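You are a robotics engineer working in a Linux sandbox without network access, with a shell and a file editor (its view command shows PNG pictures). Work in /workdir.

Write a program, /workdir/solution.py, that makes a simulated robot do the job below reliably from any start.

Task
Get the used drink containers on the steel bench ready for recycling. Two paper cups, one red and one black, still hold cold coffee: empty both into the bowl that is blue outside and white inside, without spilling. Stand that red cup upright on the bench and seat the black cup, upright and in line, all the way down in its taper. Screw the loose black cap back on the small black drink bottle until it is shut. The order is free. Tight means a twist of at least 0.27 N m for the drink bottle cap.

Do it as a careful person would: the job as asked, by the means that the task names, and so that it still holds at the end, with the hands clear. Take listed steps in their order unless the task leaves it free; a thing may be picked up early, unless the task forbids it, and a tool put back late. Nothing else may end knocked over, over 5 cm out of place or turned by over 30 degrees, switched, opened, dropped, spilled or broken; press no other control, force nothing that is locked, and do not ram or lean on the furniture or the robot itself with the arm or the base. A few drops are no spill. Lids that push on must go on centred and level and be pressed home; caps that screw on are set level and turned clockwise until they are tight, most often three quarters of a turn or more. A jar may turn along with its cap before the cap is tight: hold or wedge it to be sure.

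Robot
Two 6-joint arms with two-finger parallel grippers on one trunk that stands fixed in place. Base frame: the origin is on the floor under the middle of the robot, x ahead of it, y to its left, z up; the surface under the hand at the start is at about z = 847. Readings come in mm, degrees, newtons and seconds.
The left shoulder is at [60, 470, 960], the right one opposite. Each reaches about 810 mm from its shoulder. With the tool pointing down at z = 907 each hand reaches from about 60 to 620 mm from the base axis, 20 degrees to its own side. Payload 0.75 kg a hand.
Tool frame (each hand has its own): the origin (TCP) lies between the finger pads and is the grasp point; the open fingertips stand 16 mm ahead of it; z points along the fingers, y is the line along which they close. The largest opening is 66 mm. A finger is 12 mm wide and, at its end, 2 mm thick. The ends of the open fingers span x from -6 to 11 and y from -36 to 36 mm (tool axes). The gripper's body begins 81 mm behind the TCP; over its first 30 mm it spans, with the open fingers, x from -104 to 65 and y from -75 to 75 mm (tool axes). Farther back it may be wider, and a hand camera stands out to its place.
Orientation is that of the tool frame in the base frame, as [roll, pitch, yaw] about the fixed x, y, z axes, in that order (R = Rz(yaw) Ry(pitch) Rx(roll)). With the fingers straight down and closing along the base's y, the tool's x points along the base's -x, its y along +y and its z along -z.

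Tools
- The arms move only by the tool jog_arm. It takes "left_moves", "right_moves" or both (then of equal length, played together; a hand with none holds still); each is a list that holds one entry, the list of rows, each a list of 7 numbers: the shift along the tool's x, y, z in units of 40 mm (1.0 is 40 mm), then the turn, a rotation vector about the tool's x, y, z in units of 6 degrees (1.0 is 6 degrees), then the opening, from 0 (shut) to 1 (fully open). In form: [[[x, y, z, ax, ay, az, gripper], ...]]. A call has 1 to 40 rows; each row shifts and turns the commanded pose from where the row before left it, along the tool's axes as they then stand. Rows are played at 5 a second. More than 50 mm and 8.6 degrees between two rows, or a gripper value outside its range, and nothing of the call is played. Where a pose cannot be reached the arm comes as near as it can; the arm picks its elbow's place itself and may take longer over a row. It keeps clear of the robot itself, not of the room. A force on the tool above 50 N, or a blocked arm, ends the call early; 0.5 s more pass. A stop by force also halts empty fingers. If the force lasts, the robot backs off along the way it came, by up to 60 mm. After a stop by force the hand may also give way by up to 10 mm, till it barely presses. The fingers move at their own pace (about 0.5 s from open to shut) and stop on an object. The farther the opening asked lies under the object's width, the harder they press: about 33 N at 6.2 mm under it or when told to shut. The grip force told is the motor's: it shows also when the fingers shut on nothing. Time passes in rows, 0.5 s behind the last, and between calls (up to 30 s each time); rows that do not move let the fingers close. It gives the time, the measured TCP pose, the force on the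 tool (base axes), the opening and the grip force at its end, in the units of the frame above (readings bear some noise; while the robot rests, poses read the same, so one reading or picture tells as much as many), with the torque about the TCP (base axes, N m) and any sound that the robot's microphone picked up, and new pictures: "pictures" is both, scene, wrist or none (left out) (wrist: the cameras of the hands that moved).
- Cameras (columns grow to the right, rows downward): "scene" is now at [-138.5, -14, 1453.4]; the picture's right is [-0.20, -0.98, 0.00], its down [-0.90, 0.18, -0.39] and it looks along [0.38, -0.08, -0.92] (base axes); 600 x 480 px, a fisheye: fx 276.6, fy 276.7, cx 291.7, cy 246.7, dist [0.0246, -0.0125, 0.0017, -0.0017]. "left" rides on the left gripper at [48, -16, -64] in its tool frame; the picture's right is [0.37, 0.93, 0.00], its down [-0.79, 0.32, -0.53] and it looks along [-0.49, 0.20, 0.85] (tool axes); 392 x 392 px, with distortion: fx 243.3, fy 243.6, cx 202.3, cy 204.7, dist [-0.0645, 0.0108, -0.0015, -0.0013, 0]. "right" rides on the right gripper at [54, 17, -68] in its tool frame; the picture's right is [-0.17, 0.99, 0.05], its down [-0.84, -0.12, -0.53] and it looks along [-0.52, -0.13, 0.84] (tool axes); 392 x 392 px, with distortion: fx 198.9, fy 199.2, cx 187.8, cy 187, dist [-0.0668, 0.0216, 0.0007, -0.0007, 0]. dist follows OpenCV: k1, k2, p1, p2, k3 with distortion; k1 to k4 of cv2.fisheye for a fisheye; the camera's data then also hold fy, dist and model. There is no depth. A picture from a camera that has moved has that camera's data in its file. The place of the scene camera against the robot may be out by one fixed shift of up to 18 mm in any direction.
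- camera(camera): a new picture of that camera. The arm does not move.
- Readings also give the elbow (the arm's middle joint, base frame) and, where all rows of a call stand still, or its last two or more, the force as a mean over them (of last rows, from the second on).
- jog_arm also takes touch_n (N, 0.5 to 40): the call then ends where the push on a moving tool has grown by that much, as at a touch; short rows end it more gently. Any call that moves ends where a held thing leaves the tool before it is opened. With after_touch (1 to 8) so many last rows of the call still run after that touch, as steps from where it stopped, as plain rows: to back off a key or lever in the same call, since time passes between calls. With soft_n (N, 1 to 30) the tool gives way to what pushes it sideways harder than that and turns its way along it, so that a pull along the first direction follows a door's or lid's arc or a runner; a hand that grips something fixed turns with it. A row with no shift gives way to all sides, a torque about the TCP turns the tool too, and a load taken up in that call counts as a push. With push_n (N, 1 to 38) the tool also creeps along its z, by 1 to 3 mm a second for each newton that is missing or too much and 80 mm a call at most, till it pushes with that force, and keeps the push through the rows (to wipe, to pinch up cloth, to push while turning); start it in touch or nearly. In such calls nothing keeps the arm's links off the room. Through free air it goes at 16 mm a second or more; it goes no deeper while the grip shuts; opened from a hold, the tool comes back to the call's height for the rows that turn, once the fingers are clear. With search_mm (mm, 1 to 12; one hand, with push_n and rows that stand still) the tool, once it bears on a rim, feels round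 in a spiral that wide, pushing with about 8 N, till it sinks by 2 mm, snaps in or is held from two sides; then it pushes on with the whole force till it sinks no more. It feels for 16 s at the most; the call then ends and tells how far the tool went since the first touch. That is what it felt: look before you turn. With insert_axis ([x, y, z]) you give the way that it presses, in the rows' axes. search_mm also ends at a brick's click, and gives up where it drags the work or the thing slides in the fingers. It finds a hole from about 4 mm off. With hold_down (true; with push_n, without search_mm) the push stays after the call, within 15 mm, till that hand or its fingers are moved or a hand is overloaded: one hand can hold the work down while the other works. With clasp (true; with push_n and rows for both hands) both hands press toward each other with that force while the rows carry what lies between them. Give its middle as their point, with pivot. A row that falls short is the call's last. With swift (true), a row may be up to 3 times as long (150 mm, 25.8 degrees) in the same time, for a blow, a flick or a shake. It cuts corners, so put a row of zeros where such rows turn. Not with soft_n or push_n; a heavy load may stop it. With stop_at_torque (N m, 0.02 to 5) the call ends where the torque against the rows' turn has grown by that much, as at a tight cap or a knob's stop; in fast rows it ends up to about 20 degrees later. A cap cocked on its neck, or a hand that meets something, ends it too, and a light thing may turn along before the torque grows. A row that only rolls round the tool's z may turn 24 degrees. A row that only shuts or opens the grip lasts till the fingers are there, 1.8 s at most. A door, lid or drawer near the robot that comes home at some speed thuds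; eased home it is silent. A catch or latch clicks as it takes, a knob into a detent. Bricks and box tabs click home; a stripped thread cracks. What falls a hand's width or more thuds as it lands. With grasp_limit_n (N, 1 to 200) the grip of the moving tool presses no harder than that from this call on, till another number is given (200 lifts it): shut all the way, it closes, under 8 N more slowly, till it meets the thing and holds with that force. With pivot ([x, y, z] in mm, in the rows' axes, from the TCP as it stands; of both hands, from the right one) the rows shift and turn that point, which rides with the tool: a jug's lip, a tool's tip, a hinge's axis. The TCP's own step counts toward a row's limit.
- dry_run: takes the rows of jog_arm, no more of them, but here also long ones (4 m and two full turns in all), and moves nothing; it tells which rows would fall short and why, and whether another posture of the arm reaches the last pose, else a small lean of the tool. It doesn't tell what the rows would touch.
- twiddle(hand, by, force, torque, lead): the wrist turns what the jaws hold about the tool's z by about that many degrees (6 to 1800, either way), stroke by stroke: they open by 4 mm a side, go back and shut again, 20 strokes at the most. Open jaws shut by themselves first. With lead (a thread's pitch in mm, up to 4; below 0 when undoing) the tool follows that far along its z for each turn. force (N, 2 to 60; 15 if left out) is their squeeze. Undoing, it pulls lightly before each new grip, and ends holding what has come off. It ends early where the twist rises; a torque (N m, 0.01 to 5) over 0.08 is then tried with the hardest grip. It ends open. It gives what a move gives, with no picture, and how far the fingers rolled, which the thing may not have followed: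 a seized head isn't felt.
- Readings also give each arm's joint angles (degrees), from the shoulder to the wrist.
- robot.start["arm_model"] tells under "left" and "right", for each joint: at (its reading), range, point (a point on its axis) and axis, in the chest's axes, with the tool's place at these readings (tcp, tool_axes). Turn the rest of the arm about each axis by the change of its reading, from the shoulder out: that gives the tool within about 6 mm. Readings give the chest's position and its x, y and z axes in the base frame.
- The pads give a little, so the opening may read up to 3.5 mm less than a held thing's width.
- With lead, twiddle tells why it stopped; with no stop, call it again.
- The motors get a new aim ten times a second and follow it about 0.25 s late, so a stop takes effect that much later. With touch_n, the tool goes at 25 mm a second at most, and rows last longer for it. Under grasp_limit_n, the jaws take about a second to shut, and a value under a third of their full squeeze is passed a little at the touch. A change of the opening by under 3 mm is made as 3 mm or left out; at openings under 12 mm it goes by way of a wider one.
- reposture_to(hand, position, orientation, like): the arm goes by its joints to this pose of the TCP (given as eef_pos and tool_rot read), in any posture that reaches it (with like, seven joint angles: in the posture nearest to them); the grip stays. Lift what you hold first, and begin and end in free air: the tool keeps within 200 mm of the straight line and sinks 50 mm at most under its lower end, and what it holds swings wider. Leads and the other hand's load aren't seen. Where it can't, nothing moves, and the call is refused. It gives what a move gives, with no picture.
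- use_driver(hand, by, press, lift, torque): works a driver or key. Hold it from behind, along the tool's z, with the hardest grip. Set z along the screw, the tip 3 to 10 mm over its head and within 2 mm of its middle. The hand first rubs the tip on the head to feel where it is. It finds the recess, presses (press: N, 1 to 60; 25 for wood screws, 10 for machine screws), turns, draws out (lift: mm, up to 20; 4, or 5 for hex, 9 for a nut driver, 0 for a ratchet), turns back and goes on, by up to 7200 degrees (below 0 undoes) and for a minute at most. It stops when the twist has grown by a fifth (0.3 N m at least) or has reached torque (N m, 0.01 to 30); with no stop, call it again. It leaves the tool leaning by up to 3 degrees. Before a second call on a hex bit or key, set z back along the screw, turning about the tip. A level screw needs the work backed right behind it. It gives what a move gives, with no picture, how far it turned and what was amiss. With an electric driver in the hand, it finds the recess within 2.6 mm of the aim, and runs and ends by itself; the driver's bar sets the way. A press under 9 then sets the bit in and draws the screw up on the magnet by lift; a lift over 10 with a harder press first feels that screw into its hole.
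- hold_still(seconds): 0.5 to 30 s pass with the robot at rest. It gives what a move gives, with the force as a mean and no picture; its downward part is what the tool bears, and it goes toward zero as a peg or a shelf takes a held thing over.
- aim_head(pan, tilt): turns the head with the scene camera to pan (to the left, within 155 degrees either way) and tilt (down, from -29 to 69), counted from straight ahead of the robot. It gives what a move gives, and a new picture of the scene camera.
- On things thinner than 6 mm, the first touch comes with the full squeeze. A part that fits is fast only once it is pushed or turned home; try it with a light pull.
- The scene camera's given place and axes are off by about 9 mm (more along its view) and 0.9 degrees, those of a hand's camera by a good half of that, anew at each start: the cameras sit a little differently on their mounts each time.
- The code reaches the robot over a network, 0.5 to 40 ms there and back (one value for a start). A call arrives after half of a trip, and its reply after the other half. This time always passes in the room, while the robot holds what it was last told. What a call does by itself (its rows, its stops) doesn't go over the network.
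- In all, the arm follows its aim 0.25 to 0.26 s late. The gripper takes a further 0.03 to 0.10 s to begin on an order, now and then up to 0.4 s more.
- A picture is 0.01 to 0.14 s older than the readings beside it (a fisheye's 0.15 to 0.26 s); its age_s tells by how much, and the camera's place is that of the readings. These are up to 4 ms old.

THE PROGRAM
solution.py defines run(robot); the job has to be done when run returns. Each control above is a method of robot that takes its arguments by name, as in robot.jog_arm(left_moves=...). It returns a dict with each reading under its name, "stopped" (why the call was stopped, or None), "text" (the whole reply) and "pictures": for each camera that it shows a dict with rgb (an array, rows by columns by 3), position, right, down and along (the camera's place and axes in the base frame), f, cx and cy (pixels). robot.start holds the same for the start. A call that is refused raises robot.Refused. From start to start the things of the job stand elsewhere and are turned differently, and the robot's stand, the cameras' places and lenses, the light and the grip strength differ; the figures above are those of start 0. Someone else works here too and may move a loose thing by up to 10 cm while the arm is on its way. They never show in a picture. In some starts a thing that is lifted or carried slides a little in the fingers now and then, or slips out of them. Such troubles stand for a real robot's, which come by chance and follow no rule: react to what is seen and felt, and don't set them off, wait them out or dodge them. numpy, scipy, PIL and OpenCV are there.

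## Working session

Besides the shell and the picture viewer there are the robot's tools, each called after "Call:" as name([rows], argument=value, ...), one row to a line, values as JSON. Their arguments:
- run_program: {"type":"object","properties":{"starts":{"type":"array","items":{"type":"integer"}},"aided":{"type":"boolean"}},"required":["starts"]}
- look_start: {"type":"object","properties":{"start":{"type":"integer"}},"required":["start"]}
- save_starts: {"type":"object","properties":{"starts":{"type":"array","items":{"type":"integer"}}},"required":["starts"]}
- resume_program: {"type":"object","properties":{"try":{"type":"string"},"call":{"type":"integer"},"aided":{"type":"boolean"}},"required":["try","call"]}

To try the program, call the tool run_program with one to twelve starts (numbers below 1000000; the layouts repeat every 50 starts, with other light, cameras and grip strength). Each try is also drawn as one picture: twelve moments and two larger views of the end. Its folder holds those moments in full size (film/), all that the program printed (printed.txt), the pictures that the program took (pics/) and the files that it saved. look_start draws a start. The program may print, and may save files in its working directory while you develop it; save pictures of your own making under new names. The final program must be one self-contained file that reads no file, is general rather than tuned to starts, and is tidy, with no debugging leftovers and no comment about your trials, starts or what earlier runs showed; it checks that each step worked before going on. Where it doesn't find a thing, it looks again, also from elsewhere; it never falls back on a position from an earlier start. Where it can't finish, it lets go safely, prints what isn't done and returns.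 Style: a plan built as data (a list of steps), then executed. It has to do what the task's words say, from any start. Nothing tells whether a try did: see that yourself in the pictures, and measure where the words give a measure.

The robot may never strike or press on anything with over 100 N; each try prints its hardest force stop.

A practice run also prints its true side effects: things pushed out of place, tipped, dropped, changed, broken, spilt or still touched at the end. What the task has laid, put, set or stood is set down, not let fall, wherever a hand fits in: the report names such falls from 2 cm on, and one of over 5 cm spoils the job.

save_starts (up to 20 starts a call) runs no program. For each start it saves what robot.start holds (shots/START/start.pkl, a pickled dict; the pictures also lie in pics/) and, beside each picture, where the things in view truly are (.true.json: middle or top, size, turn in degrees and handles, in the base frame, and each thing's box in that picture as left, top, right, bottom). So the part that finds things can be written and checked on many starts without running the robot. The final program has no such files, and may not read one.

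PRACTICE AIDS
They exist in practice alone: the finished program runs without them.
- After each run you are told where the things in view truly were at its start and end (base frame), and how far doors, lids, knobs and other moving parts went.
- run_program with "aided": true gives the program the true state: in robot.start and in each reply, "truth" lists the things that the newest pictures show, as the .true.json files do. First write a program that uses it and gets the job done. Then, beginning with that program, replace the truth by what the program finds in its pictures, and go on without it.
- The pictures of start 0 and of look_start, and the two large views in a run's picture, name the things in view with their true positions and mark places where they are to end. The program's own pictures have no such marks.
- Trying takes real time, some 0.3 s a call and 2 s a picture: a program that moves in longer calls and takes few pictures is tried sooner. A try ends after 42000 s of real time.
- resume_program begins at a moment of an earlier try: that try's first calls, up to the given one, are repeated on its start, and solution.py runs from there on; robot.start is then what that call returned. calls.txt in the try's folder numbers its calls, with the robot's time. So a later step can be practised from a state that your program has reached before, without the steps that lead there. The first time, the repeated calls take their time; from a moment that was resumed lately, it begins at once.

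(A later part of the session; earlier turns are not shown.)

```bash
cd /workdir && cat src/e_rig.py src/f_skills.py
```

```text
# ---------------------------------------------------------------- looking round

def about_shoulder(hand, inward, reach, height, pitch, splay=0.0):
    """A tool pose, with the arm swung so far toward the middle and the fingers so much less."""
    heading = -SIDE[hand] * inward
    return Pose(flat(shoulder(hand)) + turn(Z * heading) @ X * reach + Z * height,
                tool_axes(heading + SIDE[hand] * splay, pitch))


PARKED = (0, 240, 1157, 90)
LOOKOUTS = ((50, 340, 1130, 88), (66, 390, 1090, 68, 30), (35, 430, 1110, 80, -30))


class Rig:
    """The robot, with what is known of its world."""

    def __init__(self, robot):
        self.robot, self.world = robot, World(read_arms(robot.start))
        self.arms = {hand: Arm(self, hand) for hand in HANDS}
        self.homes, self.bare_spots = {}, []

    def call(self, control, **arguments):
        reply = getattr(self.robot, control)(**arguments)
        self.world.follow(read_arms(reply))
        trace("call", control, arguments, reply)  # DEV
        return reply

    def check_loads(self):
        """Notice a thing that has left the fingers: they have closed as far as they were told, without a push."""
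        for hand, (name, grip) in self.world.held.items():
            arm = self.arms[hand]
            slack = arm.reading.gap < arm.opening * FULL_GAP + 1 and arm.reading.squeeze < 0.7
            if slack or arm.reading.gap < 1.1 * self.world.shapes[name].radius:
                del self.world.held[hand]
                self.world.put(name, (arm.pose @ grip).p, 15.0)
                raise Trouble(f"the {name} slipped out of the {hand} hand")

    def picture(self, camera):
        return View(camera, self.robot.camera(camera=camera)["pictures"][camera], self.world.readings)

    def study(self, view):
        """Learn from a picture. Tells for each thing that it should show whether it does, there or near by."""
        world = self.world
        scores = {name: world.sight(view, name) for name in world.standing}
        second_opinion = view.camera in HANDS and min(scores.values(), default=0) < 0
        views = [self.picture("scene"), view] if second_opinion else [view]
        return {name: score > 0 or world.follow_up(name, views) for name, score in scores.items() if score}

    def look(self, camera):
        return self.study(self.picture(camera))

    def park(self, hand):
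        arm, parked = self.arms[hand], about_shoulder(hand, *PARKED)
        if arm.pose.apart(parked)[0] > 50:
            arm.travel(parked)
            arm.reset_command()

    def at_rest(self, places):
        """The world as it would be with both arms parked and some things elsewhere."""
        world = self.world.imagined(places)
        poses = {hand: about_shoulder(hand, *PARKED) for hand in HANDS}
        world.readings = {hand: Reading(pose, solve_joints(hand, pose), FULL_GAP) for hand, pose in poses.items()}
        return world

    def pictures_from_lookouts(self, hand):
        views = []
        for lookout in LOOKOUTS:
            with contextlib.suppress(Trouble):
                self.arms[hand].travel(about_shoulder(hand, *lookout))
            views.append(self.picture(hand))
        self.park(hand)
        return views

    def locate(self, *names):
        """Bring the places of these things up to date, looking for lost ones from all sides; gives the overview."""
        world, overview = self.world, self.picture("scene")
        shown = self.study(overview)
        for name in names:
            if name in world.standing and shown.get(name, True):
                continue
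            views = [view for hand in HANDS if hand not in world.held
                     for view in self.pictures_from_lookouts(hand)] + [self.picture("scene")]
            if not world.find(name, views):
                raise Trouble(f"the {name} is nowhere to be seen")
        self.note_bare_spots(overview)
        return overview

    def note_bare_spots(self, overview):
        """List the places, among those where the things were found, at which the bench is plain."""
        area = cv2.convexHull(np.array([home[:2] for home in self.homes.values()], np.float32))
        mask = cv2.erode(self.world.mask(overview), np.ones((7, 7)))
        self.bare_spots = []
        for spot in grid(np.arange(250, 700, 25), np.arange(-350, 351, 25), [self.world.bench]):
            outside = -cv2.pointPolygonTest(area, spot[:2].tolist(), True)
            radii = np.arange(3, np.clip(38 + outside, 32, 55), 4)
            if outside < 75 and self.world.bareness(overview, mask, spot, radii) > 0.97:
                self.bare_spots.append(spot)

    def free_spots(self, name, world):
        """The places at which a thing has room to stand."""
        return [spot for spot in [world.place(name)] + self.bare_spots if world.has_room(name, spot)]

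    def survey(self):
        """Find all things, and learn from them how the arms and cameras truly stand."""
        world = self.world
        for hand in HANDS:
            self.park(hand)
        overview = View("scene", self.call("aim_head", pan=0, tilt=42)["pictures"]["scene"], world.readings)
        for name in SHAPES:
            if name != "cap" and name not in world.standing:
                world.find(name, [overview])
        views = []
        for hand in HANDS:
            at_start = View(hand, self.robot.start["pictures"][hand], read_arms(self.robot.start))
            own = self.pictures_from_lookouts(hand) + [at_start]
            world.learn_mount(hand, own)
            views += own
        now = world.readings
        for view in views:
            world.follow(view.readings)
            for name in world.standing:
                world.sight(view, name)
        world.follow(now)
        for name in SHAPES:
            if name not in world.standing and not world.find(name, [overview] + views):
                raise Trouble(f"the {name} is nowhere to be seen")
        world.sort_cups()
        world.find_rack(overview)
        self.homes = {name: world.place(name) for name in SHAPES}


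# ---------------------------------------------------------------- taking and setting down

def grip_at(height, pitch, point):
    """A thing's pose in the frame of a pitched tool, with its axis at that height passing through a tool point."""
    R = tool_axes(0, pitch).T
    return Pose(np.array(point, float) - R @ Z * height, R)


def holding(grip, place, heading):
    """The tool pose that holds a thing upright with its foot at a place."""
    ahead = unit(np.cross(Y, grip.axis))
    R = turn(Z * heading) @ np.array([ahead, np.cross(grip.axis, ahead), grip.axis])
    return Pose(place - R @ grip.p, R)


def backed_off(pose, distance):
    return pose.shifted(-distance * pose.axis)


def headings(hand, place, spread=60):
    return heading_of(place - shoulder(hand)) + np.linspace(-spread, spread, 13)


CUP_GRIPS = [grip_at(44, pitch, (0, 0, -3)) for pitch in (35, 45)]
STEADYING_GRIP = grip_at(88, 7, (3, 0, 2))
SCREWING_GRIP = grip_at(2.5, 90, (1, 0, FINGERTIP))
GRIPS = {"red cup": CUP_GRIPS, "black cup": CUP_GRIPS,
         "bottle": [STEADYING_GRIP] + [grip_at(100, pitch, (3, 0, 2)) for pitch in (20, 35)],
         "cap": [SCREWING_GRIP] + [grip_at(height, pitch, (2, 0, 14.5)) for height, pitch in ((6.5, 65), (8, 45))]}
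SQUEEZE = {"red cup": 5, "black cup": 5, "bottle": 7, "cap": 18}
NARROWEST = {"red cup": 0.0, "black cup": 0.0, "bottle": 40.0, "cap": 0.0}
STAND_OFF, HOVER, LIFT = 150.0, 75.0, 12.0
WORTH_A_MOVE = 1.5


def ways_to(planner, grip, place):
    """The cost of each heading at which a hand might get to a thing at a place, and away again."""
    spread = 130 if grip.axis[2] < -0.95 else 60
    return [(planner.cost(*(backed_off(holding(grip, place, heading), d) for d in (0, HOVER))), heading)
            for heading in headings(planner.hand, place, spread)]


def reach_cost(world, hand, name, grip, place=None):
    return cheapest(ways_to(Planner(world, hand, [name]), grip, world.place(name) if place is None else place))[0]


def best_taking(world, hand, name, grip, onward=None):
    """The cost and the heading for taking a thing, such that it can be carried on to a tool pose."""
    place, laden = world.place(name), Planner(world, hand, [name], (name, grip))

    def carried_on(cost, heading):
        stuck = onward and laden.route(holding(grip, place + Z * LIFT, heading), onward) is None
        return np.inf if stuck else cost, heading

    return cheapest_refined(ways_to(Planner(world, hand, [name]), grip, place), carried_on)


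def best_reached(arm, options, pose_for):
    """The cost and the choice of the cheapest option to whose pose an arm has a free way."""
    planner = Planner(arm.world, arm.hand)
    return cheapest_refined(options, lambda cost, choice: (
        np.inf if planner.route(arm.pose, pose_for(choice)) is None else cost, choice))


def approach(rig, hand, name, grip, heading):
    """Bring the open fingers round a thing in stages, looking before each; gives up if it isn't where it was."""
    world, arm, place = rig.world, rig.arms[hand], rig.world.place(name)

    def stage(back):
        return backed_off(holding(grip, world.place(name), heading), back)

    with contextlib.suppress(Trouble):
        if Planner(world, hand).cost(stage(STAND_OFF)) < np.inf:
            arm.travel(stage(STAND_OFF))
            rig.look(hand)
    if not world.stands_at(name, place):
        return False
    hover, seen = stage(HOVER), False
    arm.travel(hover)
    for back in (HOVER / 2, 0, 0):
        world.loosen(name, 1.5)
        seen = rig.look(hand).get(name, seen)
        if not (seen and world.stands_at(name, place)):
            arm.slide(hover, pace=GENTLE)
            arm.engaged = None
            return False
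        arm.engaged = name
        arm.move_to(stage(back))
    return True


def close_on(rig, hand, name, grip, onward=None):
    """Grip a standing thing; gives its pose in the tool frame."""
    world, arm, shape = rig.world, rig.arms[hand], rig.world.shapes[name]
    if arm.engaged:
        raise Trouble(f"the {hand} hand isn't free")
    arm.set_gap(2 * shape.radius + 18)
    for _ in range(3):
        cost, heading = best_taking(world, hand, name, grip, onward)
        if cost == np.inf:
            raise Trouble(f"the {hand} hand can't get at the {name}")
        if approach(rig, hand, name, grip, heading):
            seen = arm.pose.inverse() @ upright(world.place(name))
            arm.set_gap(NARROWEST[name], grasp_limit_n=SQUEEZE[name])
            if abs(arm.reading.gap / shape.radius - 1.75) > 0.4:
                raise Trouble(f"the fingers missed the {name}")
            return seen.shifted(-Y * seen(shape.middle))
        rig.look("scene")
        if name not in world.standing:
            break
    raise Trouble(f"the {hand} hand doesn't see the {name} where it should be")


def take(rig, hand, name, grip, onward=None):
    arm = rig.arms[hand]
    rig.world.held[hand] = name, close_on(rig, hand, name, grip, onward)
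    rig.world.forget(name)
    arm.slide(arm.pose.shifted(Z * LIFT))
    return check_grip(rig, hand)


def check_grip(rig, hand, around=True):
    """Look at what a hand holds, and past it if asked; gives the thing's pose in the tool frame."""
    world, view = rig.world, rig.picture(hand)
    name, grip = world.held[hand]
    world.held[hand] = name, world.sight_in_hand(view, name, grip) or grip
    if around:
        rig.study(view)
    return world.held[hand][1]


def lower_to_touch(arm, pose, most, lag=4.5):
    """Sink from a pose by so much at most; tells whether something held the arm back by lag before that."""
    for depth in np.arange(4, most + 1, 3):
        arm.slide(pose.shifted(-Z * depth))
        trace("touch", depth, pose.p[2] - arm.pose.p[2])  # DEV
        if pose.p[2] - arm.pose.p[2] < depth - lag:
            arm.slide(arm.pose.shifted(-Z * 1.5))
            return True
    return False


def let_go(rig, hand, back=HOVER):
    arm = rig.arms[hand]
    name, arm.engaged = arm.engaged, None
    rig.world.held.pop(hand, None)
    arm.set_gap(2 * rig.world.shapes[name].radius + 18)
    while back > 25 and Planner(rig.world, hand).joints([backed_off(arm.pose, back)]) is None:
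        back -= 10
    arm.slide(backed_off(arm.pose, back), pace=GENTLE)


def set_down(rig, hand, spot):
    world, arm = rig.world, rig.arms[hand]
    name, grip = world.held[hand]
    hovering = functools.partial(holding, grip, spot + Z * (LIFT + 6))
    cost, heading = best_reached(arm, ways_to(Planner(world, hand), grip, spot), hovering)
    if cost == np.inf:
        raise Trouble(f"the {name} can't be carried to its place")
    arm.travel(hovering(heading))
    grip = check_grip(rig, hand)
    above = holding(grip, flat(spot) + Z * (world.bench + 5), heading)
    if Planner(world, hand).cost(above) == np.inf:
        raise Trouble(f"there is no room to set down the {name}")
    arm.move_to(above)
    lower_to_touch(arm, above, 10)
    world.put(name, (arm.pose @ grip).p, 4.0)
    let_go(rig, hand)
    if not rig.look(hand).get(name):
        raise Trouble(f"the {name} isn't standing where it was set down")


def put_away(rig, hand, cost_at=lambda spot: 0.0):
    """Set what a hand holds down near by, where that is easy and cost_at is small."""
    world, planner = rig.world, Planner(rig.world, hand)
    name, grip = world.held[hand]

    def judged(_, cost, ways, spot):
        carrying, _ = best_reached(rig.arms[hand], ways, functools.partial(holding, grip, spot + Z * (LIFT + 6)))
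        return cost + carrying + min(cost_at(spot), 20), spot

    spots = [(np.linalg.norm(spot - world.place(name)) / 800, ways_to(planner, grip, spot), spot)
             for spot in rig.free_spots(name, world)]
    cost, spot = cheapest_refined([(cost + cheapest(ways)[0], cost, ways, spot) for cost, ways, spot in spots], judged)
    trace("put", name, cost, spot)  # DEV
    if cost == np.inf:
        raise Trouble(f"there is no place to set down the {name}")
    set_down(rig, hand, spot)


@dataclass
class Shift:
    """Where a thing is to stand, and how it gets there if it has to be moved."""
    name: str
    spot: np.ndarray
    hand: str = None
    grip: Pose = None
    onward: Pose = None


def plan_shift(rig, world, name, cost_at, hindrance=lambda spot: 0.0):
    """The cost and the shift that have a thing stand where cost_at and hindrance are small.

    hindrance takes longer to work out, and is least with the thing gone: at the spot None.
    """
    place, least = world.place(name), hindrance(None)
    hindrance_at = functools.cache(lambda *spot: hindrance(np.array(spot)) - least)

    def judged(cost, shift):
        if shift.hand and hindrance_at(*shift.spot) < np.inf:
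            cost += (best_taking(world, shift.hand, name, shift.grip, shift.onward)[0]
                     - reach_cost(world, shift.hand, name, shift.grip)) / 2
        return cost + hindrance_at(*shift.spot), shift

    staying = cheapest_refined([(cost_at(place) + least, Shift(name, place))], judged)
    if staying[0] <= least + WORTH_A_MOVE:
        return staying
    spots = [(cost_at(spot) + least + WORTH_A_MOVE + np.linalg.norm(spot - place) / 800, spot)
             for spot in rig.free_spots(name, world)]
    options = []
    for hand, grip in itertools.product(HANDS, GRIPS[name]):
        taking, planner = reach_cost(world, hand, name, grip), Planner(world, hand, [name])
        for cost, spot in spots:
            if cost + taking / 2 < staying[0]:
                ways = ways_to(planner, grip, spot)
                for putting, heading in (cheapest(ways[:6]), cheapest(ways[6:])):
                    shift = Shift(name, spot, hand, grip, holding(grip, spot + Z * (LIFT + 6), heading))
                    options.append((cost + (taking + putting) / 2, shift))
    return cheapest([staying, cheapest_refined([option for option in options if option[0] < staying[0]], judged)])


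def carry_out(rig, cost, shift):
    trace("shift", cost, *([shift.name, shift.hand, shift.spot] if shift else [0, 0]))  # DEV
    if cost == np.inf:
        raise Trouble("the things can't be brought within reach")
    if shift.hand:
        take(rig, shift.hand, shift.name, shift.grip, shift.onward)
        set_down(rig, shift.hand, shift.spot)
        rig.park(shift.hand)
```

```bash
cd /workdir && cat src/c_world.py src/i_plan.py
```

```text
# ---------------------------------------------------------------- what is known

@dataclass
class Reading:
    pose: Pose
    joints: np.ndarray
    gap: float
    squeeze: float = 0.0
    twist: float = 0.0


def read_arms(reply):
    def read(hand):
        roll, pitch, yaw = reply[f"{hand}_tool_rot"]
        pose = Pose(np.array(reply[f"{hand}_eef_pos"]), turn(Z * yaw) @ turn(Y * pitch) @ turn(X * roll))
        return Reading(pose, np.delete(reply[f"{hand}_joint angles"], 2), reply[f"{hand}_finger_gap"],
                       reply[f"{hand}_finger_force"], -pose.axis @ reply[f"{hand}_moment"])

    return {hand: read(hand) for hand in HANDS}


SLACK = np.array([0.18, 0.2, 0.2, 0.3, 0.3, 0.3])
DOUBTS = {"scene": [10] * 3 + [0.8] * 3, "bench": [8], **{name: [0, 0] for name in SHAPES},
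          **{(hand, "joints"): [0.45] * 3 + [2.6] * 3 for hand in HANDS},
          **{(hand, "shift"): [9, 7, 5] for hand in HANDS},
          **{(hand, "slack"): SLACK for hand in HANDS}}
NOMINAL_BENCH = 850.0
FAIR_AGREEMENT, POOR_AGREEMENT = 0.55, 0.35
CLOSE_UP = 115.0
RACK_HEIGHT = 135.0


class World:
    """A Kalman filter over the errors of the scene camera and the arms, the bench's height and the things' places.

    An arm is off by a fixed angle in each joint, a fixed shift, and some slack that changes as it moves.
    """

    def __init__(self, readings):
        ends = np.cumsum([len(doubt) for doubt in DOUBTS.values()])
        self.part = {key: slice(end - len(doubt), end) for (key, doubt), end in zip(DOUBTS.items(), ends)}
        self.P = np.diag(np.concatenate(list(DOUBTS.values())) ** 2.0)
        self.x = np.zeros(len(self.P))
        self.x[self.part["bench"]] = NOMINAL_BENCH
        self.readings, self.mounts, self.held = readings, {}, {}
        self.rack, self.blocked = np.r_[Z, 0][None], []
        self.shapes, self.standing, self.redness = dict(SHAPES), [], {name: [] for name in SHAPES}

    @property
    def bench(self):
        return self.x[self.part["bench"]][0]

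    def place(self, name, x=None):
        x = self.x if x is None else x
        return np.r_[x[self.part[name]], x[self.part["bench"]]]

    def errors(self, hand, x=None):
        """By how much an arm's joints and its place are truly off their readings."""
        x = self.x if x is None else x
        return x[self.part[hand, "joints"]] + x[self.part[hand, "slack"]], x[self.part[hand, "shift"]]

    def tool(self, hand, readings=None, x=None):
        reading = (readings or self.readings)[hand]
        offsets, shift = self.errors(hand, x)
        told, true = links(hand, reading.joints)[2], links(hand, reading.joints + offsets)[2]
        return (true @ told.inverse() @ reading.pose).shifted(shift)

    def joints_for(self, hand, pose):
        """The joint readings at which the tool truly has this pose, or None."""
        offsets, shift = self.errors(hand)
        q = solve_joints(hand, pose.shifted(-shift))
        return None if q is None else q - offsets

    def tool_at(self, hand, q):
        offsets, shift = self.errors(hand)
        return links(hand, q + offsets)[2].shifted(shift)

    def balls(self, hand, q, gap):
        offsets, shift = self.errors(hand)
        return arm_balls(hand, *links(hand, q + offsets), gap) + np.r_[shift, 0]

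    def camera(self, view, x=None):
        if view.camera in HANDS:
            return self.tool(view.camera, view.readings, x) @ self.mounts[view.camera]
        error = (self.x if x is None else x)[self.part["scene"]]
        return view.told @ Pose(error[:3], turn(error[3:]))

    def fade(self, key, kept, doubt):
        """Keep only a share of what is known about a part of the state."""
        part = self.part[key]
        self.x[part] *= kept
        self.P[part] *= kept
        self.P[:, part] *= kept
        self.P[part, part] += (1 - kept ** 2) * np.diag(np.square(doubt))

    def follow(self, readings):
        for hand in HANDS:
            moved = np.abs(readings[hand].joints - self.readings[hand].joints).max()
            self.fade((hand, "slack"), np.exp(-np.sqrt(moved / 40)), SLACK)
        self.readings = readings

    def put(self, name, place, doubt):
        self.fade(name, 0, [doubt] * 2)
        self.x[self.part[name]] = place[:2]
        self.standing = [other for other in SHAPES if other == name or other in self.standing]

    def loosen(self, name, doubt):
        """Allow for a thing having been nudged."""
        self.P[self.part[name], self.part[name]] += np.eye(2) * doubt ** 2

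    def forget(self, name):
        self.standing = [other for other in self.standing if other != name]

    def stands_at(self, name, place):
        return name in self.standing and np.linalg.norm(self.place(name) - place) < 15

    def has_room(self, name, spot):
        needed = self.shapes[name].radius + 20
        return all(np.linalg.norm(flat(spot - self.place(other))) > needed + self.shapes[other].radius
                   for other in self.standing if other != name)

    def carrier(self, name):
        return next((hand for hand, load in self.held.items() if load[0] == name), None)

    def imagined(self, places):
        """This world with empty hands and some things elsewhere, or gone if their place is None."""
        other = copy.copy(self)
        other.x, other.P, other.held = self.x.copy(), self.P.copy(), {}
        for name, place in places.items():
            other.forget(name)
            if place is not None:
                other.put(name, place, 1.0)
        return other

    def mask(self, view, name=None, point=None):
        """The part of a picture in which nothing else hides what lies as far off as that point."""
        to_camera = self.camera(view).inverse()
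        depth = np.inf if point is None else np.linalg.norm(to_camera(point))
        things = [(other, upright(self.place(other))) for other in self.standing]
        things += [(other, self.tool(hand, view.readings) @ grip) for hand, (other, grip) in self.held.items()]
        solids = [to_camera(pose(self.shapes[other].rings())) for other, pose in things
                  if other != name and np.linalg.norm(to_camera(pose(self.shapes[other].middle))) < depth]
        balls = []
        for hand, reading in view.readings.items():
            tool = to_camera @ self.tool(hand, view.readings)
            solids += [tool(finger_corners(reading.gap, side, (0, 30, 50, 60, 70))) for side in (-1, 1)]
            if hand != view.camera:
                body = self.balls(hand, reading.joints, reading.gap)[FINGER_BALLS:]
                balls += [(c, r) for c, r in zip(to_camera(body[:, :3]), body[:, 3])
                          if depth > CLOSE_UP or np.linalg.norm(c) < depth]
        return view.open_mask(solids, balls)

    def sight(self, view, name):
        """Learn from a standing thing in a picture. Gives over 0 if it is seen, under 0 if missed, 0 if unclear."""
        shape = self.shapes[name]

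        def expected(x):
            return self.camera(view, x).inverse() @ upright(self.place(name, x))

        def offset(other):
            return np.r_[other(shape.middle) - pose(shape.middle), np.degrees(np.cross(pose.axis, other.axis))]

        pose = expected(self.x)
        eye, middle = pose.inverse().p, pose(shape.middle)
        elevation = 90 - angle_between(eye, Z)
        if angle_between(middle, Z) > 60 or elevation > shape.steepest_view:
            return 0.0
        mask = self.mask(view, name, self.place(name) + shape.middle)
        if sample(mask, view.pixels(pose(shape.outline(eye, 40)[0]))).mean() < 0.45:
            return 0.0
        J = np.column_stack([offset(expected(self.x + 0.01 * e)) / 0.01 for e in np.eye(len(self.x))])
        spread = J @ self.P @ J.T
        fit = fit_thing(view, mask, shape, pose, spread[:3, :3])
        suits, red = looks(view, mask, shape, fit.pose)
        noise = fit.covariance + np.diag([0.5 ** 2 + (0.002 * np.linalg.norm(middle)) ** 2] * 3 + [1.5 ** 2] * 3)
        noise[:3, :3] += 0.02 ** 2 * np.outer(middle, middle)
        noise *= 30 if elevation < shape.mirrored_under else shape.vagueness
        weight, miss = np.linalg.inv(spread + noise), offset(fit.pose)
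        trace("sight", view, name, shape, fit, pose, mask, suits, red, miss, miss @ weight @ miss)  # DEV
        if suits and POOR_AGREEMENT < fit.agreement < FAIR_AGREEMENT and np.linalg.norm(middle) < 1.2 * CLOSE_UP:
            return 0.0
        if not suits or fit.agreement < FAIR_AGREEMENT or fit.seen < 0.35 or miss @ weight @ miss > 25:
            return -0.2
        gain = self.P @ J.T @ weight
        self.x, self.P = self.x + gain @ miss, self.P - gain @ J @ self.P
        self.P = (self.P + self.P.T) / 2
        self.redness[name].append(red)
        return (fit.agreement - FAIR_AGREEMENT + 0.05) * fit.seen

    def sight_in_hand(self, view, name, grip):
        """How a thing sits in the fingers, from their camera's picture; None if it isn't seen there."""
        shape, mount = self.shapes[name], self.mounts[view.camera]
        mask = self.mask(view, name, (self.tool(view.camera) @ grip)(shape.middle))
        best = FAIR_AGREEMENT, None
        for doubt, play, leans, favour in ((0.4, 0.3, [0], 0.15), (2.5, 1.0, [0], 0.0), (5.0, 1.0, shape.swings, -0.1)):
            for lean, give in itertools.product(leans, shape.gives):
                pose = mount.inverse() @ grip.turned(turn(Y * lean), Z)
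                pinch = np.eye(3) - give * np.outer(grip.R[1], grip.R[1])
                fit = fit_thing(view, mask, shape, pose, np.eye(3) * doubt ** 2, pinch, play)
                if fit.seen > 0.2 and fit.agreement > max(FAIR_AGREEMENT, best[0] - favour):
                    best = fit.agreement + favour, mount @ fit.pose
                    chosen = fit, doubt  # DEV
            if best[0] > 0.88:
                break
        trace("sight", view, name, shape, chosen[0], mount.inverse() @ grip, mask, True, 0, np.r_[best[1](shape.middle) - grip(shape.middle), turn_vector(swing(grip.axis, best[1].axis))], -chosen[1]) if best[1] else trace("UNSEEN in hand", name)  # DEV
        return best[1]

    def sight_mouth(self, view, near):
        """The place of the bottle whose open mouth a hand's camera sees from above; None if it doesn't."""
        camera, lip = self.camera(view), near + Z * (BOTTLE.height + 2)
        fit = fit_thing(view, self.mask(view, "bottle", lip), MOUTH, camera.inverse() @ upright(lip), np.eye(3) * 9)
        ray, drop = camera.R @ fit.pose.p, lip[2] - camera.p[2]
        trace("sight", view, "mouth", MOUTH, fit, camera.inverse() @ upright(lip), None, True, 0, camera(fit.pose.p) - lip, 0)  # DEV
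        if fit.agreement < 0.7 or fit.seen < 0.4 or abs(ray[2] - drop) > 12:
            return None
        return near + flat(camera.p + ray * drop / ray[2] - lip)

    def rim_spacing(self, view):
        """How far the rims of the stacked cups lie apart, by the dark band between them; infinite if it isn't seen."""
        lower_rim = self.camera(view).inverse() @ upright(self.place("red cup") + Z * (CUP.height + 2))
        mask = self.mask(view, "red cup", self.place("red cup") + CUP_STACK.middle)
        spacings = NESTED_CUP + np.arange(-6, 20, 2)
        bands = [replace(CUP, profile=((25.3, 0), (CUP.radius, spacing))) for spacing in spacings]
        scores = np.array([fit_thing(view, mask, band, lower_rim, np.eye(3) * 4, play=0.5).agreement for band in bands])
        return np.median(spacings[scores > scores.max() - 0.08]) if scores.max() > 0.62 else np.inf

    def shows_coffee(self, view, name):
        """Whether a picture from above shows a dark pool in the mouth of a standing cup."""
        shape, place = self.shapes[name], self.place(name)
        mouth = place + shape.surface(shape.height, np.arange(0, 2 * np.pi, 0.3)) * [0.75, 0.75, 1]
        shades = colours_within(view, self.mask(view, name, place), self.camera(view).inverse()(mouth))[:, RED]
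        trace("coffee", len(shades), len(shades) and np.mean(shades < 0.35 * np.percentile(shades, 90)))  # DEV
        return len(shades) > 60 and np.mean(shades < 0.35 * np.percentile(shades, 90)) > 0.15

    def follow_up(self, name, views):
        """Whether a missed thing is found near by. If not, and the bench is bare where it stood, it is forgotten."""
        place, radii = self.place(name), np.array([0.8, 1]) * self.shapes[name].radii[0]
        if self.find(name, views, place):
            return True
        if any(self.bareness(view, self.mask(view, name), place, radii) > 0.9 for view in views):
            self.forget(name)
        return False

    def bareness(self, view, mask, place, radii):
        """The share of these circles round a place that a picture shows as plain bench, of all that it shows."""
        radius, radians = grid(radii, np.arange(0, 2 * np.pi, 0.15)).T
        points = place + np.column_stack([radius * np.cos(radians), radius * np.sin(radians), 0 * radius])
        pixels = view.pixels(self.camera(view).inverse()(points))
        seen = sample(mask, pixels)
        return (sample(view.plain, pixels) * seen).sum() / max(seen.sum(), 0.3 * len(seen))

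    def candidates(self, name, view, near):
        """Places where a picture shows the thing's outline, with plain bench round it and no other thing."""
        shape, mask, camera = self.shapes[name], self.mask(view, name), self.camera(view)
        region = (np.array([520, 0, self.bench]), (312, 480)) if near is None else (near, (96, 96))
        for place in search_bench(view, mask, shape, camera, *region):
            room = min((np.linalg.norm(place - self.place(other)) - self.shapes[other].radii[0] - shape.radii[0]
                        for other in self.standing if other != name), default=0)
            beside = mask * view.open_mask([camera.inverse()(place + shape.rings())])
            free = 0 <= room < 400 and self.from_rack(place + Z * 40) > -20
            if free and self.bareness(view, beside, place, shape.radius + np.array([8, 16, 24])) > 0.5:
                yield place

    def find(self, name, views, near=None):
        """Search the pictures for a thing, and put it where they bear it out best."""
        best, tried = (0.18, None), []
        for view in views:
            for place in itertools.islice(self.candidates(name, view, near), 6):
                if any(np.linalg.norm(place - p) < 20 for p in tried):
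                    continue
                tried.append(place)
                trial = copy.deepcopy(self)
                trial.put(name, place, 15.0)
                merit = sum(trial.sight(v, name) for v in sorted(views, key=lambda v: v is not view))
                trace("candidate", name, trial.place(name), merit)  # DEV
                if merit > best[0]:
                    best = merit, trial
        if best[1]:
            vars(self).update(vars(best[1]))
        return best[1] is not None

    def find_rack(self, view):
        """Put planes round the wire dish rack, the one other tall thing within the arms' reach."""
        wires, to_camera = view.wirework(self.mask(view)), self.camera(view).inverse()
        cells = grid(np.arange(300, 1200, 6), np.arange(-700, 700, 6), [self.bench]).reshape(150, -1, 3)
        covered = np.min([sample(wires, view.pixels(to_camera(cells + Z * h))) for h in (16, 110)], axis=0) > 0.5
        if covered.sum() > 300:
            self.rack = ConvexHull(np.vstack([cells[covered], cells[covered] + Z * RACK_HEIGHT])).equations

    def from_rack(self, points):
        return (points @ self.rack[:, :3].T + self.rack[:, 3]).max(-1)

    def sort_cups(self):
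        """Give the redder cup the name of the red one."""
        if np.mean(self.redness["red cup"]) < np.mean(self.redness["black cup"]):
            for table in (self.part, self.redness):
                table["red cup"], table["black cup"] = table["black cup"], table["red cup"]

    def learn_mount(self, hand, views):
        """Find where a hand's camera sits, from pictures of the open fingers before changing grounds."""
        view = views[-1]
        told = view.readings[hand].pose.inverse() @ view.told
        fit = fit_mount(view, np.mean([v.planes[1] for v in views], axis=0), told, view.readings[hand].gap)
        trace("mount", hand, fit.agreement, fit.pose.inverse().p - told.p)  # DEV
        self.mounts[hand] = fit.pose.inverse() if fit.agreement > FAIR_AGREEMENT else told


# ---------------------------------------------------------------- the plan

def clear_hands(rig):
    """Let go of what the hands grip, set down what they carry, and park them."""
    for hand in sorted(HANDS, key=lambda hand: (hand in rig.world.held, rig.arms[hand].engaged == "bottle")):
        for _ in range(TRIES):
            try:
                if hand in rig.world.held:
                    put_away(rig, hand)
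                elif rig.arms[hand].engaged:
                    let_go(rig, hand)
                rig.park(hand)
                break
            except (Trouble, rig.robot.Refused) as trouble:
                print(f"While clearing the hands: {trouble}")
                trace("Trouble", trouble)  # DEV


def inspect(rig):
    """With the hands clear, see that everything stands and that no coffee is left in the upper cup."""
    def still_unseen(names, views):
        sightings = [rig.study(view) for view in views]
        return [name for name in names if not any(shown.get(name) for shown in sightings)]

    clear_hands(rig)
    world, overview = rig.world, rig.picture("scene")
    unseen = still_unseen(world.standing, [overview])
    for hand in HANDS:
        if unseen and not rig.arms[hand].engaged:
            unseen = still_unseen(unseen, rig.pictures_from_lookouts(hand))
    if unseen:
        raise Trouble(f"the {min(unseen)} isn't seen to stand as it should")
    if "red cup" in world.standing and world.shows_coffee(overview, "red cup"):
        raise Trouble("coffee is left in the cups")


@dataclass
class Step:
    what: str
    action: object
    arguments: tuple = ()
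    after: tuple = ("find the things",)


PLAN = [
    Step("find the things", Rig.survey, after=()),
    Step("empty the red cup", empty_cup, ("red cup",)),
    Step("stand the red cup on the bench", stand_red_cup, after=("empty the red cup",)),
    Step("see that the red cup is empty", check_red_cup, after=("stand the red cup on the bench",)),
    Step("empty the black cup", empty_cup, ("black cup",)),
    Step("put the black cup in the red one", nest_cups, after=("see that the red cup is empty", "empty the black cup")),
    Step("press the black cup home", press_cup_home, after=("put the black cup in the red one",)),
    Step("set the cap on the bottle", start_cap),
    Step("tighten the cap", tighten_cap, after=("set the cap on the bottle",)),
    Step("stand the bottle near its old place", return_bottle),
    Step("check the result", inspect),
]
TRIES = 4


def attempt(rig, step):
    for _ in range(TRIES):
        trace("step", step.what)  # DEV
        try:
            step.action(rig, *step.arguments)
            return True
        except (Trouble, rig.robot.Refused) as trouble:
            print(f"Trying to {step.what}: {trouble}")
            trace("Trouble", trouble)  # DEV
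            clear_hands(rig)
    return False


def run(robot):
    rig, to_do = Rig(robot), [step.what for step in PLAN]
    for step in PLAN:
        if not set(step.after) & set(to_do) and attempt(rig, step):
            to_do.remove(step.what)
    clear_hands(rig)
    print("Not done: " + "; ".join(to_do) if to_do else "All steps are done.")
```

```bash
cd /workdir && cat src/d_motion.py; cat show.sh; cat exp_tail.py; cat devtail.py
```

```text
# ---------------------------------------------------------------- planning ways

LOWEST = np.array([-100, -85, 32, -165, 17, -168])
HIGHEST = np.array([130, 62, 160, 165, 120, 168])
EASE = np.array([10, 10, 15, 12, 9, 10])


def cheapest(options):
    """The option with the least cost, which comes first in each."""
    return min(options, key=first)


def cheapest_refined(options, refine):
    """The cheapest refine(option), tried in the order of the rough costs for as long as these leave hope."""
    best = np.inf, None
    for option in sorted(options, key=first):
        if option[0] >= best[0] - 0.1:
            break
        best = cheapest([best, refine(*option)])
    return best


def straight(a, b):
    distance, angle = a.apart(b)
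    return [a.toward(b, part) for part in np.linspace(0, 1, int(max(distance / 15, angle / 4)) + 2)]


class Planner:
    """Judges poses and ways of one arm and its load among the bench, the rack, the things and the other arm."""

    def __init__(self, world, hand, ignore=(), load=None):
        self.world, self.hand = world, hand
        self.discs = np.vstack([[0, 0, 0, 0]] + [world.shapes[name].discs() + np.r_[world.place(name), 0]
                                                 for name in world.standing if name not in ignore])
        other = world.readings[OTHER[hand]]
        self.other = world.balls(OTHER[hand], other.joints, other.gap)
        self.gap, self.load, self.up = FULL_GAP, np.zeros((0, 3)), None
        load = load or world.held.get(hand)
        if load:
            shape, grip = world.shapes[load[0]], load[1]
            self.gap, self.load, self.up = 2 * shape.radius, grip(shape.rings()), grip.axis

    def clearance(self, q):
        """The room that is left at these joint angles; the body of the arm needs more than fingers and load."""
        balls = self.world.balls(self.hand, q, self.gap)
        balls[FINGER_BALLS:, 3] += 6
        body = balls[FINGER_BALLS:]
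        to_room = (np.minimum(body[:, 2] - self.world.bench, self.world.from_rack(body[:, :3]) - 8) - body[:, 3]).min()
        balls = np.vstack([balls, np.column_stack([self.world.tool_at(self.hand, q)(self.load), 0 * self.load[:, 0]])])
        away = balls[:, None, :3] - self.discs[:, :3]
        beside = np.maximum(np.hypot(away[..., 0], away[..., 1]) - self.discs[:, 3], 0)
        to_things = np.minimum(np.hypot(beside, away[..., 2]).min(1), self.world.from_rack(balls[:, :3]) + 20)
        to_arm = (np.linalg.norm(balls[:, None, :3] - self.other[:, :3], axis=2) - self.other[:, 3]).min(1)
        return min(to_room, (np.minimum(to_things, to_arm) - balls[:, 3]).min())

    def joints(self, poses, lowest=LOWEST, highest=HIGHEST):
        """Joint angles for each pose, or None if one of them isn't comfortably in reach."""
        path = []
        for pose in poses:
            q = self.world.joints_for(self.hand, pose)
            if q is None or (q < lowest).any() or (q > highest).any():
                return None
            path.append(q)

    def cost(self, *poses):
        """Small for poses with room to spare, also in the joints; infinite if one can't be taken."""
        path = self.joints(poses)
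        room = -1 if path is None else min(map(self.clearance, path))
        if room < 0 or any(max(a.apart(b)) < 15 for a in poses for b in self.world.blocked):
            return np.inf
        return np.exp(-np.minimum(path - LOWEST, HIGHEST - path) / EASE).max(0).sum() + 2 * np.exp(-room / 9)

    def sweep(self, a, b):
        """Poses along the way of the joints, kept at an even height and with the load upright."""
        ends = [self.world.joints_for(self.hand, pose) for pose in (a, b)]
        if ends[0] is None or ends[1] is None:
            return [a, b]
        poses = []
        for part in np.linspace(0, 1, int(np.abs(ends[1] - ends[0]).max() / 3) + 2):
            pose = self.world.tool_at(self.hand, ends[0] + part * (ends[1] - ends[0]))
            pose = pose.shifted(Z * (a.toward(b, part).p - pose.p))
            poses.append(pose if self.up is None else pose.turned(swing(pose.R @ self.up, Z), pose.p))
        return poses

    def raised(self, pose, height):
        """A pose lifted to a height, and drawn in toward the shoulder if the arm is too short for that."""
        rise = max(height - pose.p[2], 0)
        pose, inward = pose.shifted(Z * rise), unit(flat(shoulder(self.hand) - pose.p))
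        return pose if self.joints([pose]) is not None else pose.shifted(inward * rise / 2)

    def crossings(self, a, b):
        """Ways between two poses: straight, as the joints swing, and bowed to either side."""
        line, aside = straight(a, b), unit(np.cross(Z, b.p - a.p))
        bulges = np.sin(np.linspace(0, np.pi, len(line)))
        return [line, self.sweep(a, b)] + [[pose.shifted(aside * width * bulge) for pose, bulge in zip(line, bulges)]
                                           for width in (-90, 90) if a.apart(b)[0] > 120]

    def route(self, start, goal):
        """Joint angles along a free way that rises no higher than needed, or None."""
        now = self.world.joints_for(self.hand, start)
        if now is None:
            return None
        needed, limits = min(4.0, self.clearance(now) - 2), (np.minimum(LOWEST, now) - 3, np.maximum(HIGHEST, now) + 3)
        low, high = sorted((start.p[2], goal.p[2]))
        best = np.inf, None
        for rise in sorted((0, 30, 60, 100, 140, 190, 240, high - low)):
            if best[0] < rise / 150:
                break
            a, b = self.raised(start, low + rise), self.raised(goal, low + rise)
            for detour, across in enumerate(self.crossings(a, b)):
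                path = self.joints((straight(start, a) + across + straight(b, goal))[3:], *limits)
                if path is not None and np.abs(np.diff(path, axis=0)).max() < 25:
                    room = np.array([self.clearance(q) for q in path])
                    if room.min() >= min(needed, room[-1]):
                        best = cheapest([best, (np.exp(-room / 10).sum() + rise / 150 + detour / 20, path)])
        return best[1]


# ---------------------------------------------------------------- moving

BRISK, GENTLE, CREEP = 26.0, 13.0, 5.0
FINE = np.array([0.1, 0.1, 0.12, 0.35, 0.25, 0.5])


def friction_lead(hand, q, sense):
    """How far the command must run ahead of joints that move in these senses."""
    wrist_reach = np.linalg.norm(flat(links(hand, q)[1] - shoulder(hand)))
    return np.where(sense > 0, [0.1, -0.15, -0.05, 0.15, 0.05, 0.15],
                    [-0.1, -wrist_reach / 205, -0.75, -0.15, -0.25, -0.15])


def rows_between(a, b, opening):
    distance, angle = a.apart(b)
    count = int(max(distance / 48, angle / 8.3)) + 1
    poses = [a.toward(b, part) for part in np.linspace(0, 1, count + 1)]
    steps = [before.inverse() @ after for before, after in zip(poses, poses[1:])]
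    return [np.r_[step.p / 40, turn_vector(step.R) / 6, opening].tolist() for step in steps]


class Arm:
    """Moves one arm so that its tool truly gets to the poses that are asked."""

    def __init__(self, rig, hand):
        self.rig, self.world, self.hand = rig, rig.world, hand
        self.command, self.opening = self.reading.pose, 1.0
        self.sense, self.trim = np.ones(6), np.zeros(6)
        self.engaged = None

    @property
    def reading(self):
        return self.world.readings[self.hand]

    @property
    def pose(self):
        return self.world.tool(self.hand)

    @property
    def wound(self):
        """How far the last joint is turned, clockwise as seen along the fingers."""
        return -SIDE[self.hand] * self.reading.joints[5]

    def reset_command(self):
        """Make the commanded pose a known one again. The arm must be in free air."""
        pose, like = self.reading.pose, solve_joints(self.hand, self.reading.pose)
        with contextlib.suppress(self.rig.robot.Refused):
            self.rig.call("reposture_to", hand=self.hand, position=pose.p.tolist(), like=np.insert(like, 2, 0).tolist(),
                          orientation=Rotation.from_matrix(pose.R).as_euler("xyz", degrees=True).tolist())
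            self.command, self.trim = pose, np.zeros(6)

    def play(self, rows, **options):
        """Play rows; gives the reply if they were cut short."""
        for begin in range(0, len(rows), 40):
            reply = self.rig.call("jog_arm", **{f"{self.hand}_moves": [rows[begin:begin + 40]]}, **options)
            cut_short = reply["stopped"] or "out of reach" in reply["text"]
            if cut_short:
                self.command = self.reading.pose
            self.rig.check_loads()
            if cut_short:
                return reply
        return None

    def aim(self, path, **options):
        """Go through joint angles, a row for each."""
        rows, last = [], self.reading.joints
        for q in path:
            self.sense = np.where(np.abs(q - last) > 0.06, np.sign(q - last), self.sense)
            command = links(self.hand, q + self.trim + friction_lead(self.hand, q, self.sense))[2]
            rows += rows_between(self.command, command, self.opening)
            self.command, last = command, q
        return self.play(rows, **options)

    def drive(self, path, pace, **options):
        """Follow joint angles at about this many mm a row, easing in and out."""
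        path = np.vstack([self.reading.joints, path])
        poses = [links(self.hand, q)[2] for q in path]
        steps = [max(*np.multiply(a.apart(b), (1, 4)), 2 * np.abs(turned).max(), 1e-6)
                 for a, b, turned in zip(poses, poses[1:], np.diff(path, axis=0))]
        run = np.r_[0, np.cumsum(steps)]
        speeds = np.convolve(np.ones(int(run[-1] / pace) + 1), np.ones(3 if run[-1] > 2 * pace else 1))
        stops = run[-1] * np.cumsum(speeds) / speeds.sum()
        return self.aim(np.column_stack([np.interp(stops, run, q) for q in path.T]), **options)

    def path_through(self, poses):
        path = [self.world.joints_for(self.hand, pose) for pose in poses]
        if any(q is None for q in path):
            raise Trouble(f"the {self.hand} arm can't reach far enough")
        return path

    def slide(self, *goals, pace=CREEP, **options):
        """Go straight from pose to pose."""
        poses = [pose for a, b in zip((self.pose,) + goals, goals) for pose in straight(a, b)[1:]]
        return self.drive(self.path_through(poses), pace, **options)

    def travel(self, goal):
        """Go to a pose round whatever is in the way."""
        for pace in (GENTLE if self.hand in self.world.held else BRISK, GENTLE, CREEP):
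            path = Planner(self.world, self.hand).route(self.pose, goal)
            if path is None:
                raise Trouble(f"there is no free way for the {self.hand} arm")
            self.trim *= 0.5
            if not self.drive(path, pace):
                return
        raise Trouble(f"the {self.hand} arm is held up")

    def move_to(self, goal, within=1.3):
        """Go straight to a pose near by, and work off what friction leaves of the move."""
        start = self.pose
        self.slide(goal)
        for corrections in range(8):
            distance, angle = self.pose.apart(goal)
            trace("settle", self.hand, self.pose.p - goal.p, angle, self.trim)  # DEV
            if max(distance, angle) < within:
                break
            if corrections >= 2 and distance > 6.5:
                self.world.blocked.append(goal)
                self.trim = np.zeros(6)
                self.slide(start)
                raise Trouble(f"something is in the way of the {self.hand} hand")
            miss = self.path_through([goal])[0] - self.reading.joints
            miss *= np.abs(miss) > FINE
            gain = np.where(np.sign(miss) == self.sense, 0.7, 0.4)
            self.trim = np.clip(self.trim + np.clip(gain * miss, -0.6, 0.6), -1.5, 1.5)
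            self.aim([self.reading.joints + miss])

    def set_gap(self, gap, **options):
        self.opening = float(np.clip(gap / FULL_GAP, 0, 1))
        self.play([[0.0] * 6 + [self.opening]] * 2, **options)

    def roll(self, angle, about, sink=0.0, step=8.0, **options):
        """Turn about a line along the tool's z, and follow that line by sink."""
        count = int(np.ceil(abs(angle) / step))
        rest = upright([0, 0, 0])
        row = rest.turned(turn(Z * angle / count), about).shifted(Z * sink / count)
        for _ in range(count):
            self.command = self.command @ row
        return self.play(rows_between(rest, row, self.opening) * count, **options)
#!/bin/bash
# show.sh RUNGLOB PATTERN
for R in runs/$1*; do echo "== $R"; grep -E "${2:-STEP|Trouble|Error|TEXT|shift}" $R/out.txt | sed 's/  */ /g' | cut -c1-${3:-150}; grep -E " c[0-9]+ t" $R/out.txt | tail -1 | cut -c1-30; done

# emulate "someone moves a thing" (belief shifted after locate) and slips (fingers opened after the lift)
_locate = Rig.locate; _take = take; EXP = dict(done=set())
def _loc(self, *names):
    v = _locate(self, *names); w = self.world
    G = EXP.setdefault('G', np.random.default_rng(int(self.robot.start['pictures']['scene']['rgb'].sum())))
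    victims = EXP.setdefault('v', list(G.permutation(list(SHAPES))[:2]))
    for n in names:
        if n in victims and n not in EXP['done']:
            EXP['done'].add(n)
            for _ in range(200):
                p = w.place(n) + turn(Z * G.uniform(0, 360)) @ X * G.uniform(40, 100)
                if w.has_room(n, p) and w.from_rack(p + Z) > SHAPES[n].radius + 15 and min(np.linalg.norm(p - s) for s in self.bare_spots) < 40:
                    say('EXP moved', n, w.place(n) - p); w.put(n, p, 1.5); break
            break
    return v
Rig.locate = _loc
def take(rig, hand, name, grip, onward=None):
    g = _take(rig, hand, name, grip, onward); a = rig.arms[hand]
    if name == 'cap' and 'slip' not in EXP['done'] and EXP['G'].random() < 0.4:
        EXP['done'].add('slip'); say('EXP slip', name)
        a.slide(a.pose.shifted(Z * 6))
        rig.call('jog_arm', **{hand + '_moves': [[[0] * 6 + [0.6]] * 2]}); a.set_gap(0)
    return g


# ================================================================ development only
import re, pickle, traceback, time, base64, zlib
T0 = time.time()
np.set_printoptions(precision=1, suppress=True, linewidth=200, floatmode='fixed')
OUT = open('out.txt', 'w', buffering=1); DEVS = dict(n=0, views=[], truth=None, calls=[], snaps={})
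def say(*a): print(*[f'{x:.2f}' if isinstance(x, (float, np.floating)) else x for x in a], file=OUT)
def trace(kind, *a):
    if kind == 'call':
        c, args, r = a; DEVS['n'] += 1
        h = args.get('hand') or ('left' if 'left_moves' in args else 'right')
        rows = args.get(h + '_moves', [[]])[0]
        text = [l for l in r['text'].split('\n') if l and not re.match(r'(clock|left_|right_|chest|head|left joints|right joints|truth)', l)]
        say(f"  c{DEVS['n']} t{r['clock']:.0f} w{time.time() - T0:.0f}/{time.process_time():.0f} {c if c != 'jog_arm' else ''} {h[0]} {len(rows)}r", {k: v for k, v in args.items() if 'moves' not in k} or '',
            'z%.1f' % r[h + '_eef_pos'][2], 'F', np.array(r[h + '_contact_force']), 'gap', r[h + '_finger_gap'], r[h + '_finger_force'], r['stopped'] or '', ('TEXT ' + ' | '.join(text)) if text else '')
        DEVS['calls'].append((c, args, {k: v for k, v in r.items() if k != 'pictures'}))
        DEVS['snaps'][DEVS['n']] = snap()
    elif kind == 'sight':
        view, name, shape, fit, pose, mask, suits, red, miss, chi = a
        say(f'    sight v{vid(view)} {view.camera} {name} ag {fit.agreement:.2f} seen {fit.seen:.2f} chi {chi:.0f}', miss, '' if suits else 'UNSUITED', 'MISS' if not suits or chi > 25 or fit.agreement < FAIR_AGREEMENT else '')
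        DEVS['views'][vid(view)][1].append((name, view.pixels(pose(shape.outline(pose.inverse().p, 60)[0])), view.pixels(fit.pose(shape.outline(fit.pose.inverse().p, 60)[0]))))
    elif kind == 'looks' or kind == 'candidate' and a[2] <= 0: pass
    elif kind == 'step': DEVS['snaps'][DEVS['n']] = snap(); say('STEP', DEVS['n'], *a)
    elif kind == 'sits':
        T = [t for t in [c for c in DEVS['calls'] if 'clock' in c[2]][-1][2].get('truth', []) if 'paper' in t['name']]
        say(' sits', a[0], *(('TRUE', np.subtract(T[1]['centre'], T[0]['centre']), T[0]['tilt'], T[1]['tilt']) if len(T) == 2 else ()))
    elif any(isinstance(x, Rig) for x in a): say(' ', kind, *[x for x in a if not isinstance(x, Rig)], truth_of('bottle', kind))
    else: say('   ' if kind in ('settle', 'candidate') else '', kind, *a)
def truth_of(word, kind):
    g = DEVS['rig']
    if 'truth' not in g.robot.start: return ''
    h = next((h for h in HANDS if g.arms[h].engaged == 'bottle'), 'scene'); r = g.robot.camera(camera=h); DEVS['n'] += 1
    T = [t for t in r['truth'] if word in t['name']]; DEVS['calls'].append(('camera', dict(v=vid(View(h, r['pictures'][h], g.world.readings)), kind=kind), dict(truth=r['truth'])))
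    return f"v{len(DEVS['views']) - 1} TRUE " + (f"cap-bottle {np.subtract(T[1]['centre'], T[0]['centre'])} yaw {T[0].get('yaw')} {T[1].get('yaw')} tilt {T[0]['tilt']} {T[1]['tilt']} est err {(g.world.place('bottle') - T[0]['centre'] + 81 * Z)}" if len(T) == 2 else '?')
def snap(full=True):
    g = DEVS['rig']; w = g.world; t = lambda p: (p.p.tolist(), p.R.tolist())
    return dict(rack=w.rack.round(4).tolist(), x=w.x.tolist(), P=w.P.tolist(), part=dict(w.part), mounts={h: t(m) for h, m in w.mounts.items()}, standing=list(w.standing), held={h: (n, t(p)) for h, (n, p) in w.held.items()},
                shapes={n: s.profile for n, s in w.shapes.items()}, homes={n: p.tolist() for n, p in g.homes.items()}, spots=np.array(g.bare_spots).round(1).tolist() if full else None, arms={h: (t(a.command), a.opening, a.sense.tolist(), a.trim.tolist(), a.engaged) for h, a in g.arms.items()})
def restore(g, s):
    w = g.world; t = lambda p: Pose(np.array(p[0]), np.array(p[1]))
    w.x, w.P, w.part, w.standing = np.array(s['x']), np.array(s['P']), s['part'], s['standing']
    w.mounts = {h: t(m) for h, m in s['mounts'].items()}; w.held = {h: (n, t(p)) for h, (n, p) in s['held'].items()}; g.homes = {n: np.array(p) for n, p in s['homes'].items()}
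    for n, p in s['shapes'].items(): w.shapes[n] = __import__('dataclasses').replace(w.shapes[n], profile=p)
    for h, a in s['arms'].items(): A = g.arms[h]; A.command, A.opening, A.sense, A.trim = t(a[0]), a[1], np.array(a[2]), np.array(a[3]); A.engaged = a[4]
    w.rack = np.array(s.get('rack', w.rack)); DEVS['n'] = s['n']; g.bare_spots = list(np.array(s['spots']))
def vid(view):
    for i, v in enumerate(DEVS['views']):
        if v[0] is view: return i
    DEVS['views'].append((view, [])); return len(DEVS['views']) - 1
_picture = Rig.picture
def _pic(self, camera):
    v = _picture(self, camera); DEVS['n'] += 1; say(f"  c{DEVS['n']} picture v{vid(v)} {camera}"); return v
Rig.picture = _pic
_init = Rig.__init__
def _ini(self, robot): _init(self, robot); DEVS['rig'] = self; 'RESUME' in globals() and restore(self, pickle.loads(zlib.decompress(base64.b64decode(RESUME))))
Rig.__init__ = _ini
_run = run
def run(robot):
    try: _run(robot)
    except Exception: say(traceback.format_exc()); print(traceback.format_exc()[-400:])
    finally: pickle.dump(dict(views=[(v.camera, v.data, {h: (r.pose.p, r.pose.R, r.joints, r.gap) for h, r in v.readings.items()}, o) for v, o in DEVS['views']], calls=DEVS['calls'], snaps=DEVS['snaps'], mounts={h: (m.p, m.R) for h, m in DEVS['rig'].world.mounts.items()}, x=DEVS['rig'].world.x), open('log.pkl', 'wb'))
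```

```bash
cd /workdir && grep -n "crack" runs/034_start77/out.txt | cut -c1-300; tail -n 25 runs/034_start77/out.txt | cut -c1-260
```

```text
659:  c249 t399 w2056/50  l 2r {'grasp_limit_n': 16} z935.6 F [0.2 2.0 2.9] gap 41.00 8.50  TEXT heard: crack
679:    if 'crack' in r['text'] or r['clock'] > 900: raise SystemError
STEP 248 tighten the cap
  c249 t399 w2056/50  l 2r {'grasp_limit_n': 16} z935.6 F [0.2 2.0 2.9] gap 41.00 8.50  TEXT heard: crack
Traceback (most recent call last):
  File "solution.py", line 1980, in run
    try: _run(robot)
         ~~~~^^^^^^^
  File "solution.py", line 1886, in run
    if not set(step.after) & set(to_do) and attempt(rig, step):
                                            ~~~~~~~^^^^^^^^^^^
  File "solution.py", line 1874, in attempt
    step.action(rig, *step.arguments)
    ~~~~~~~~~~~^^^^^^^^^^^^^^^^^^^^^^
  File "solution.py", line 1780, in tighten_cap
    holder.set_gap(NARROWEST["bottle"], grasp_limit_n=16)
    ~~~~~~~~~~~~~~^^^^^^^^^^^^^^^^^^^^^^^^^^^^^^^^^^^^^^^
  File "solution.py", line 1026, in set_gap
    self.play([[0.0] * 6 + [self.opening]] * 2, **options)
    ~~~~~~~~~^^^^^^^^^^^^^^^^^^^^^^^^^^^^^^^^^^^^^^^^^^^^^
  File "solution.py", line 952, in play
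    reply = self.rig.call("jog_arm", **{f"{self.hand}_moves": [rows[begin:begin + 40]]}, **options)
  File "solution.py", line 1918, in _c
    if 'crack' in r['text'] or r['clock'] > 900: raise SystemError
                                                 ^^^^^^^^^^^^^^^^^
SystemError
```

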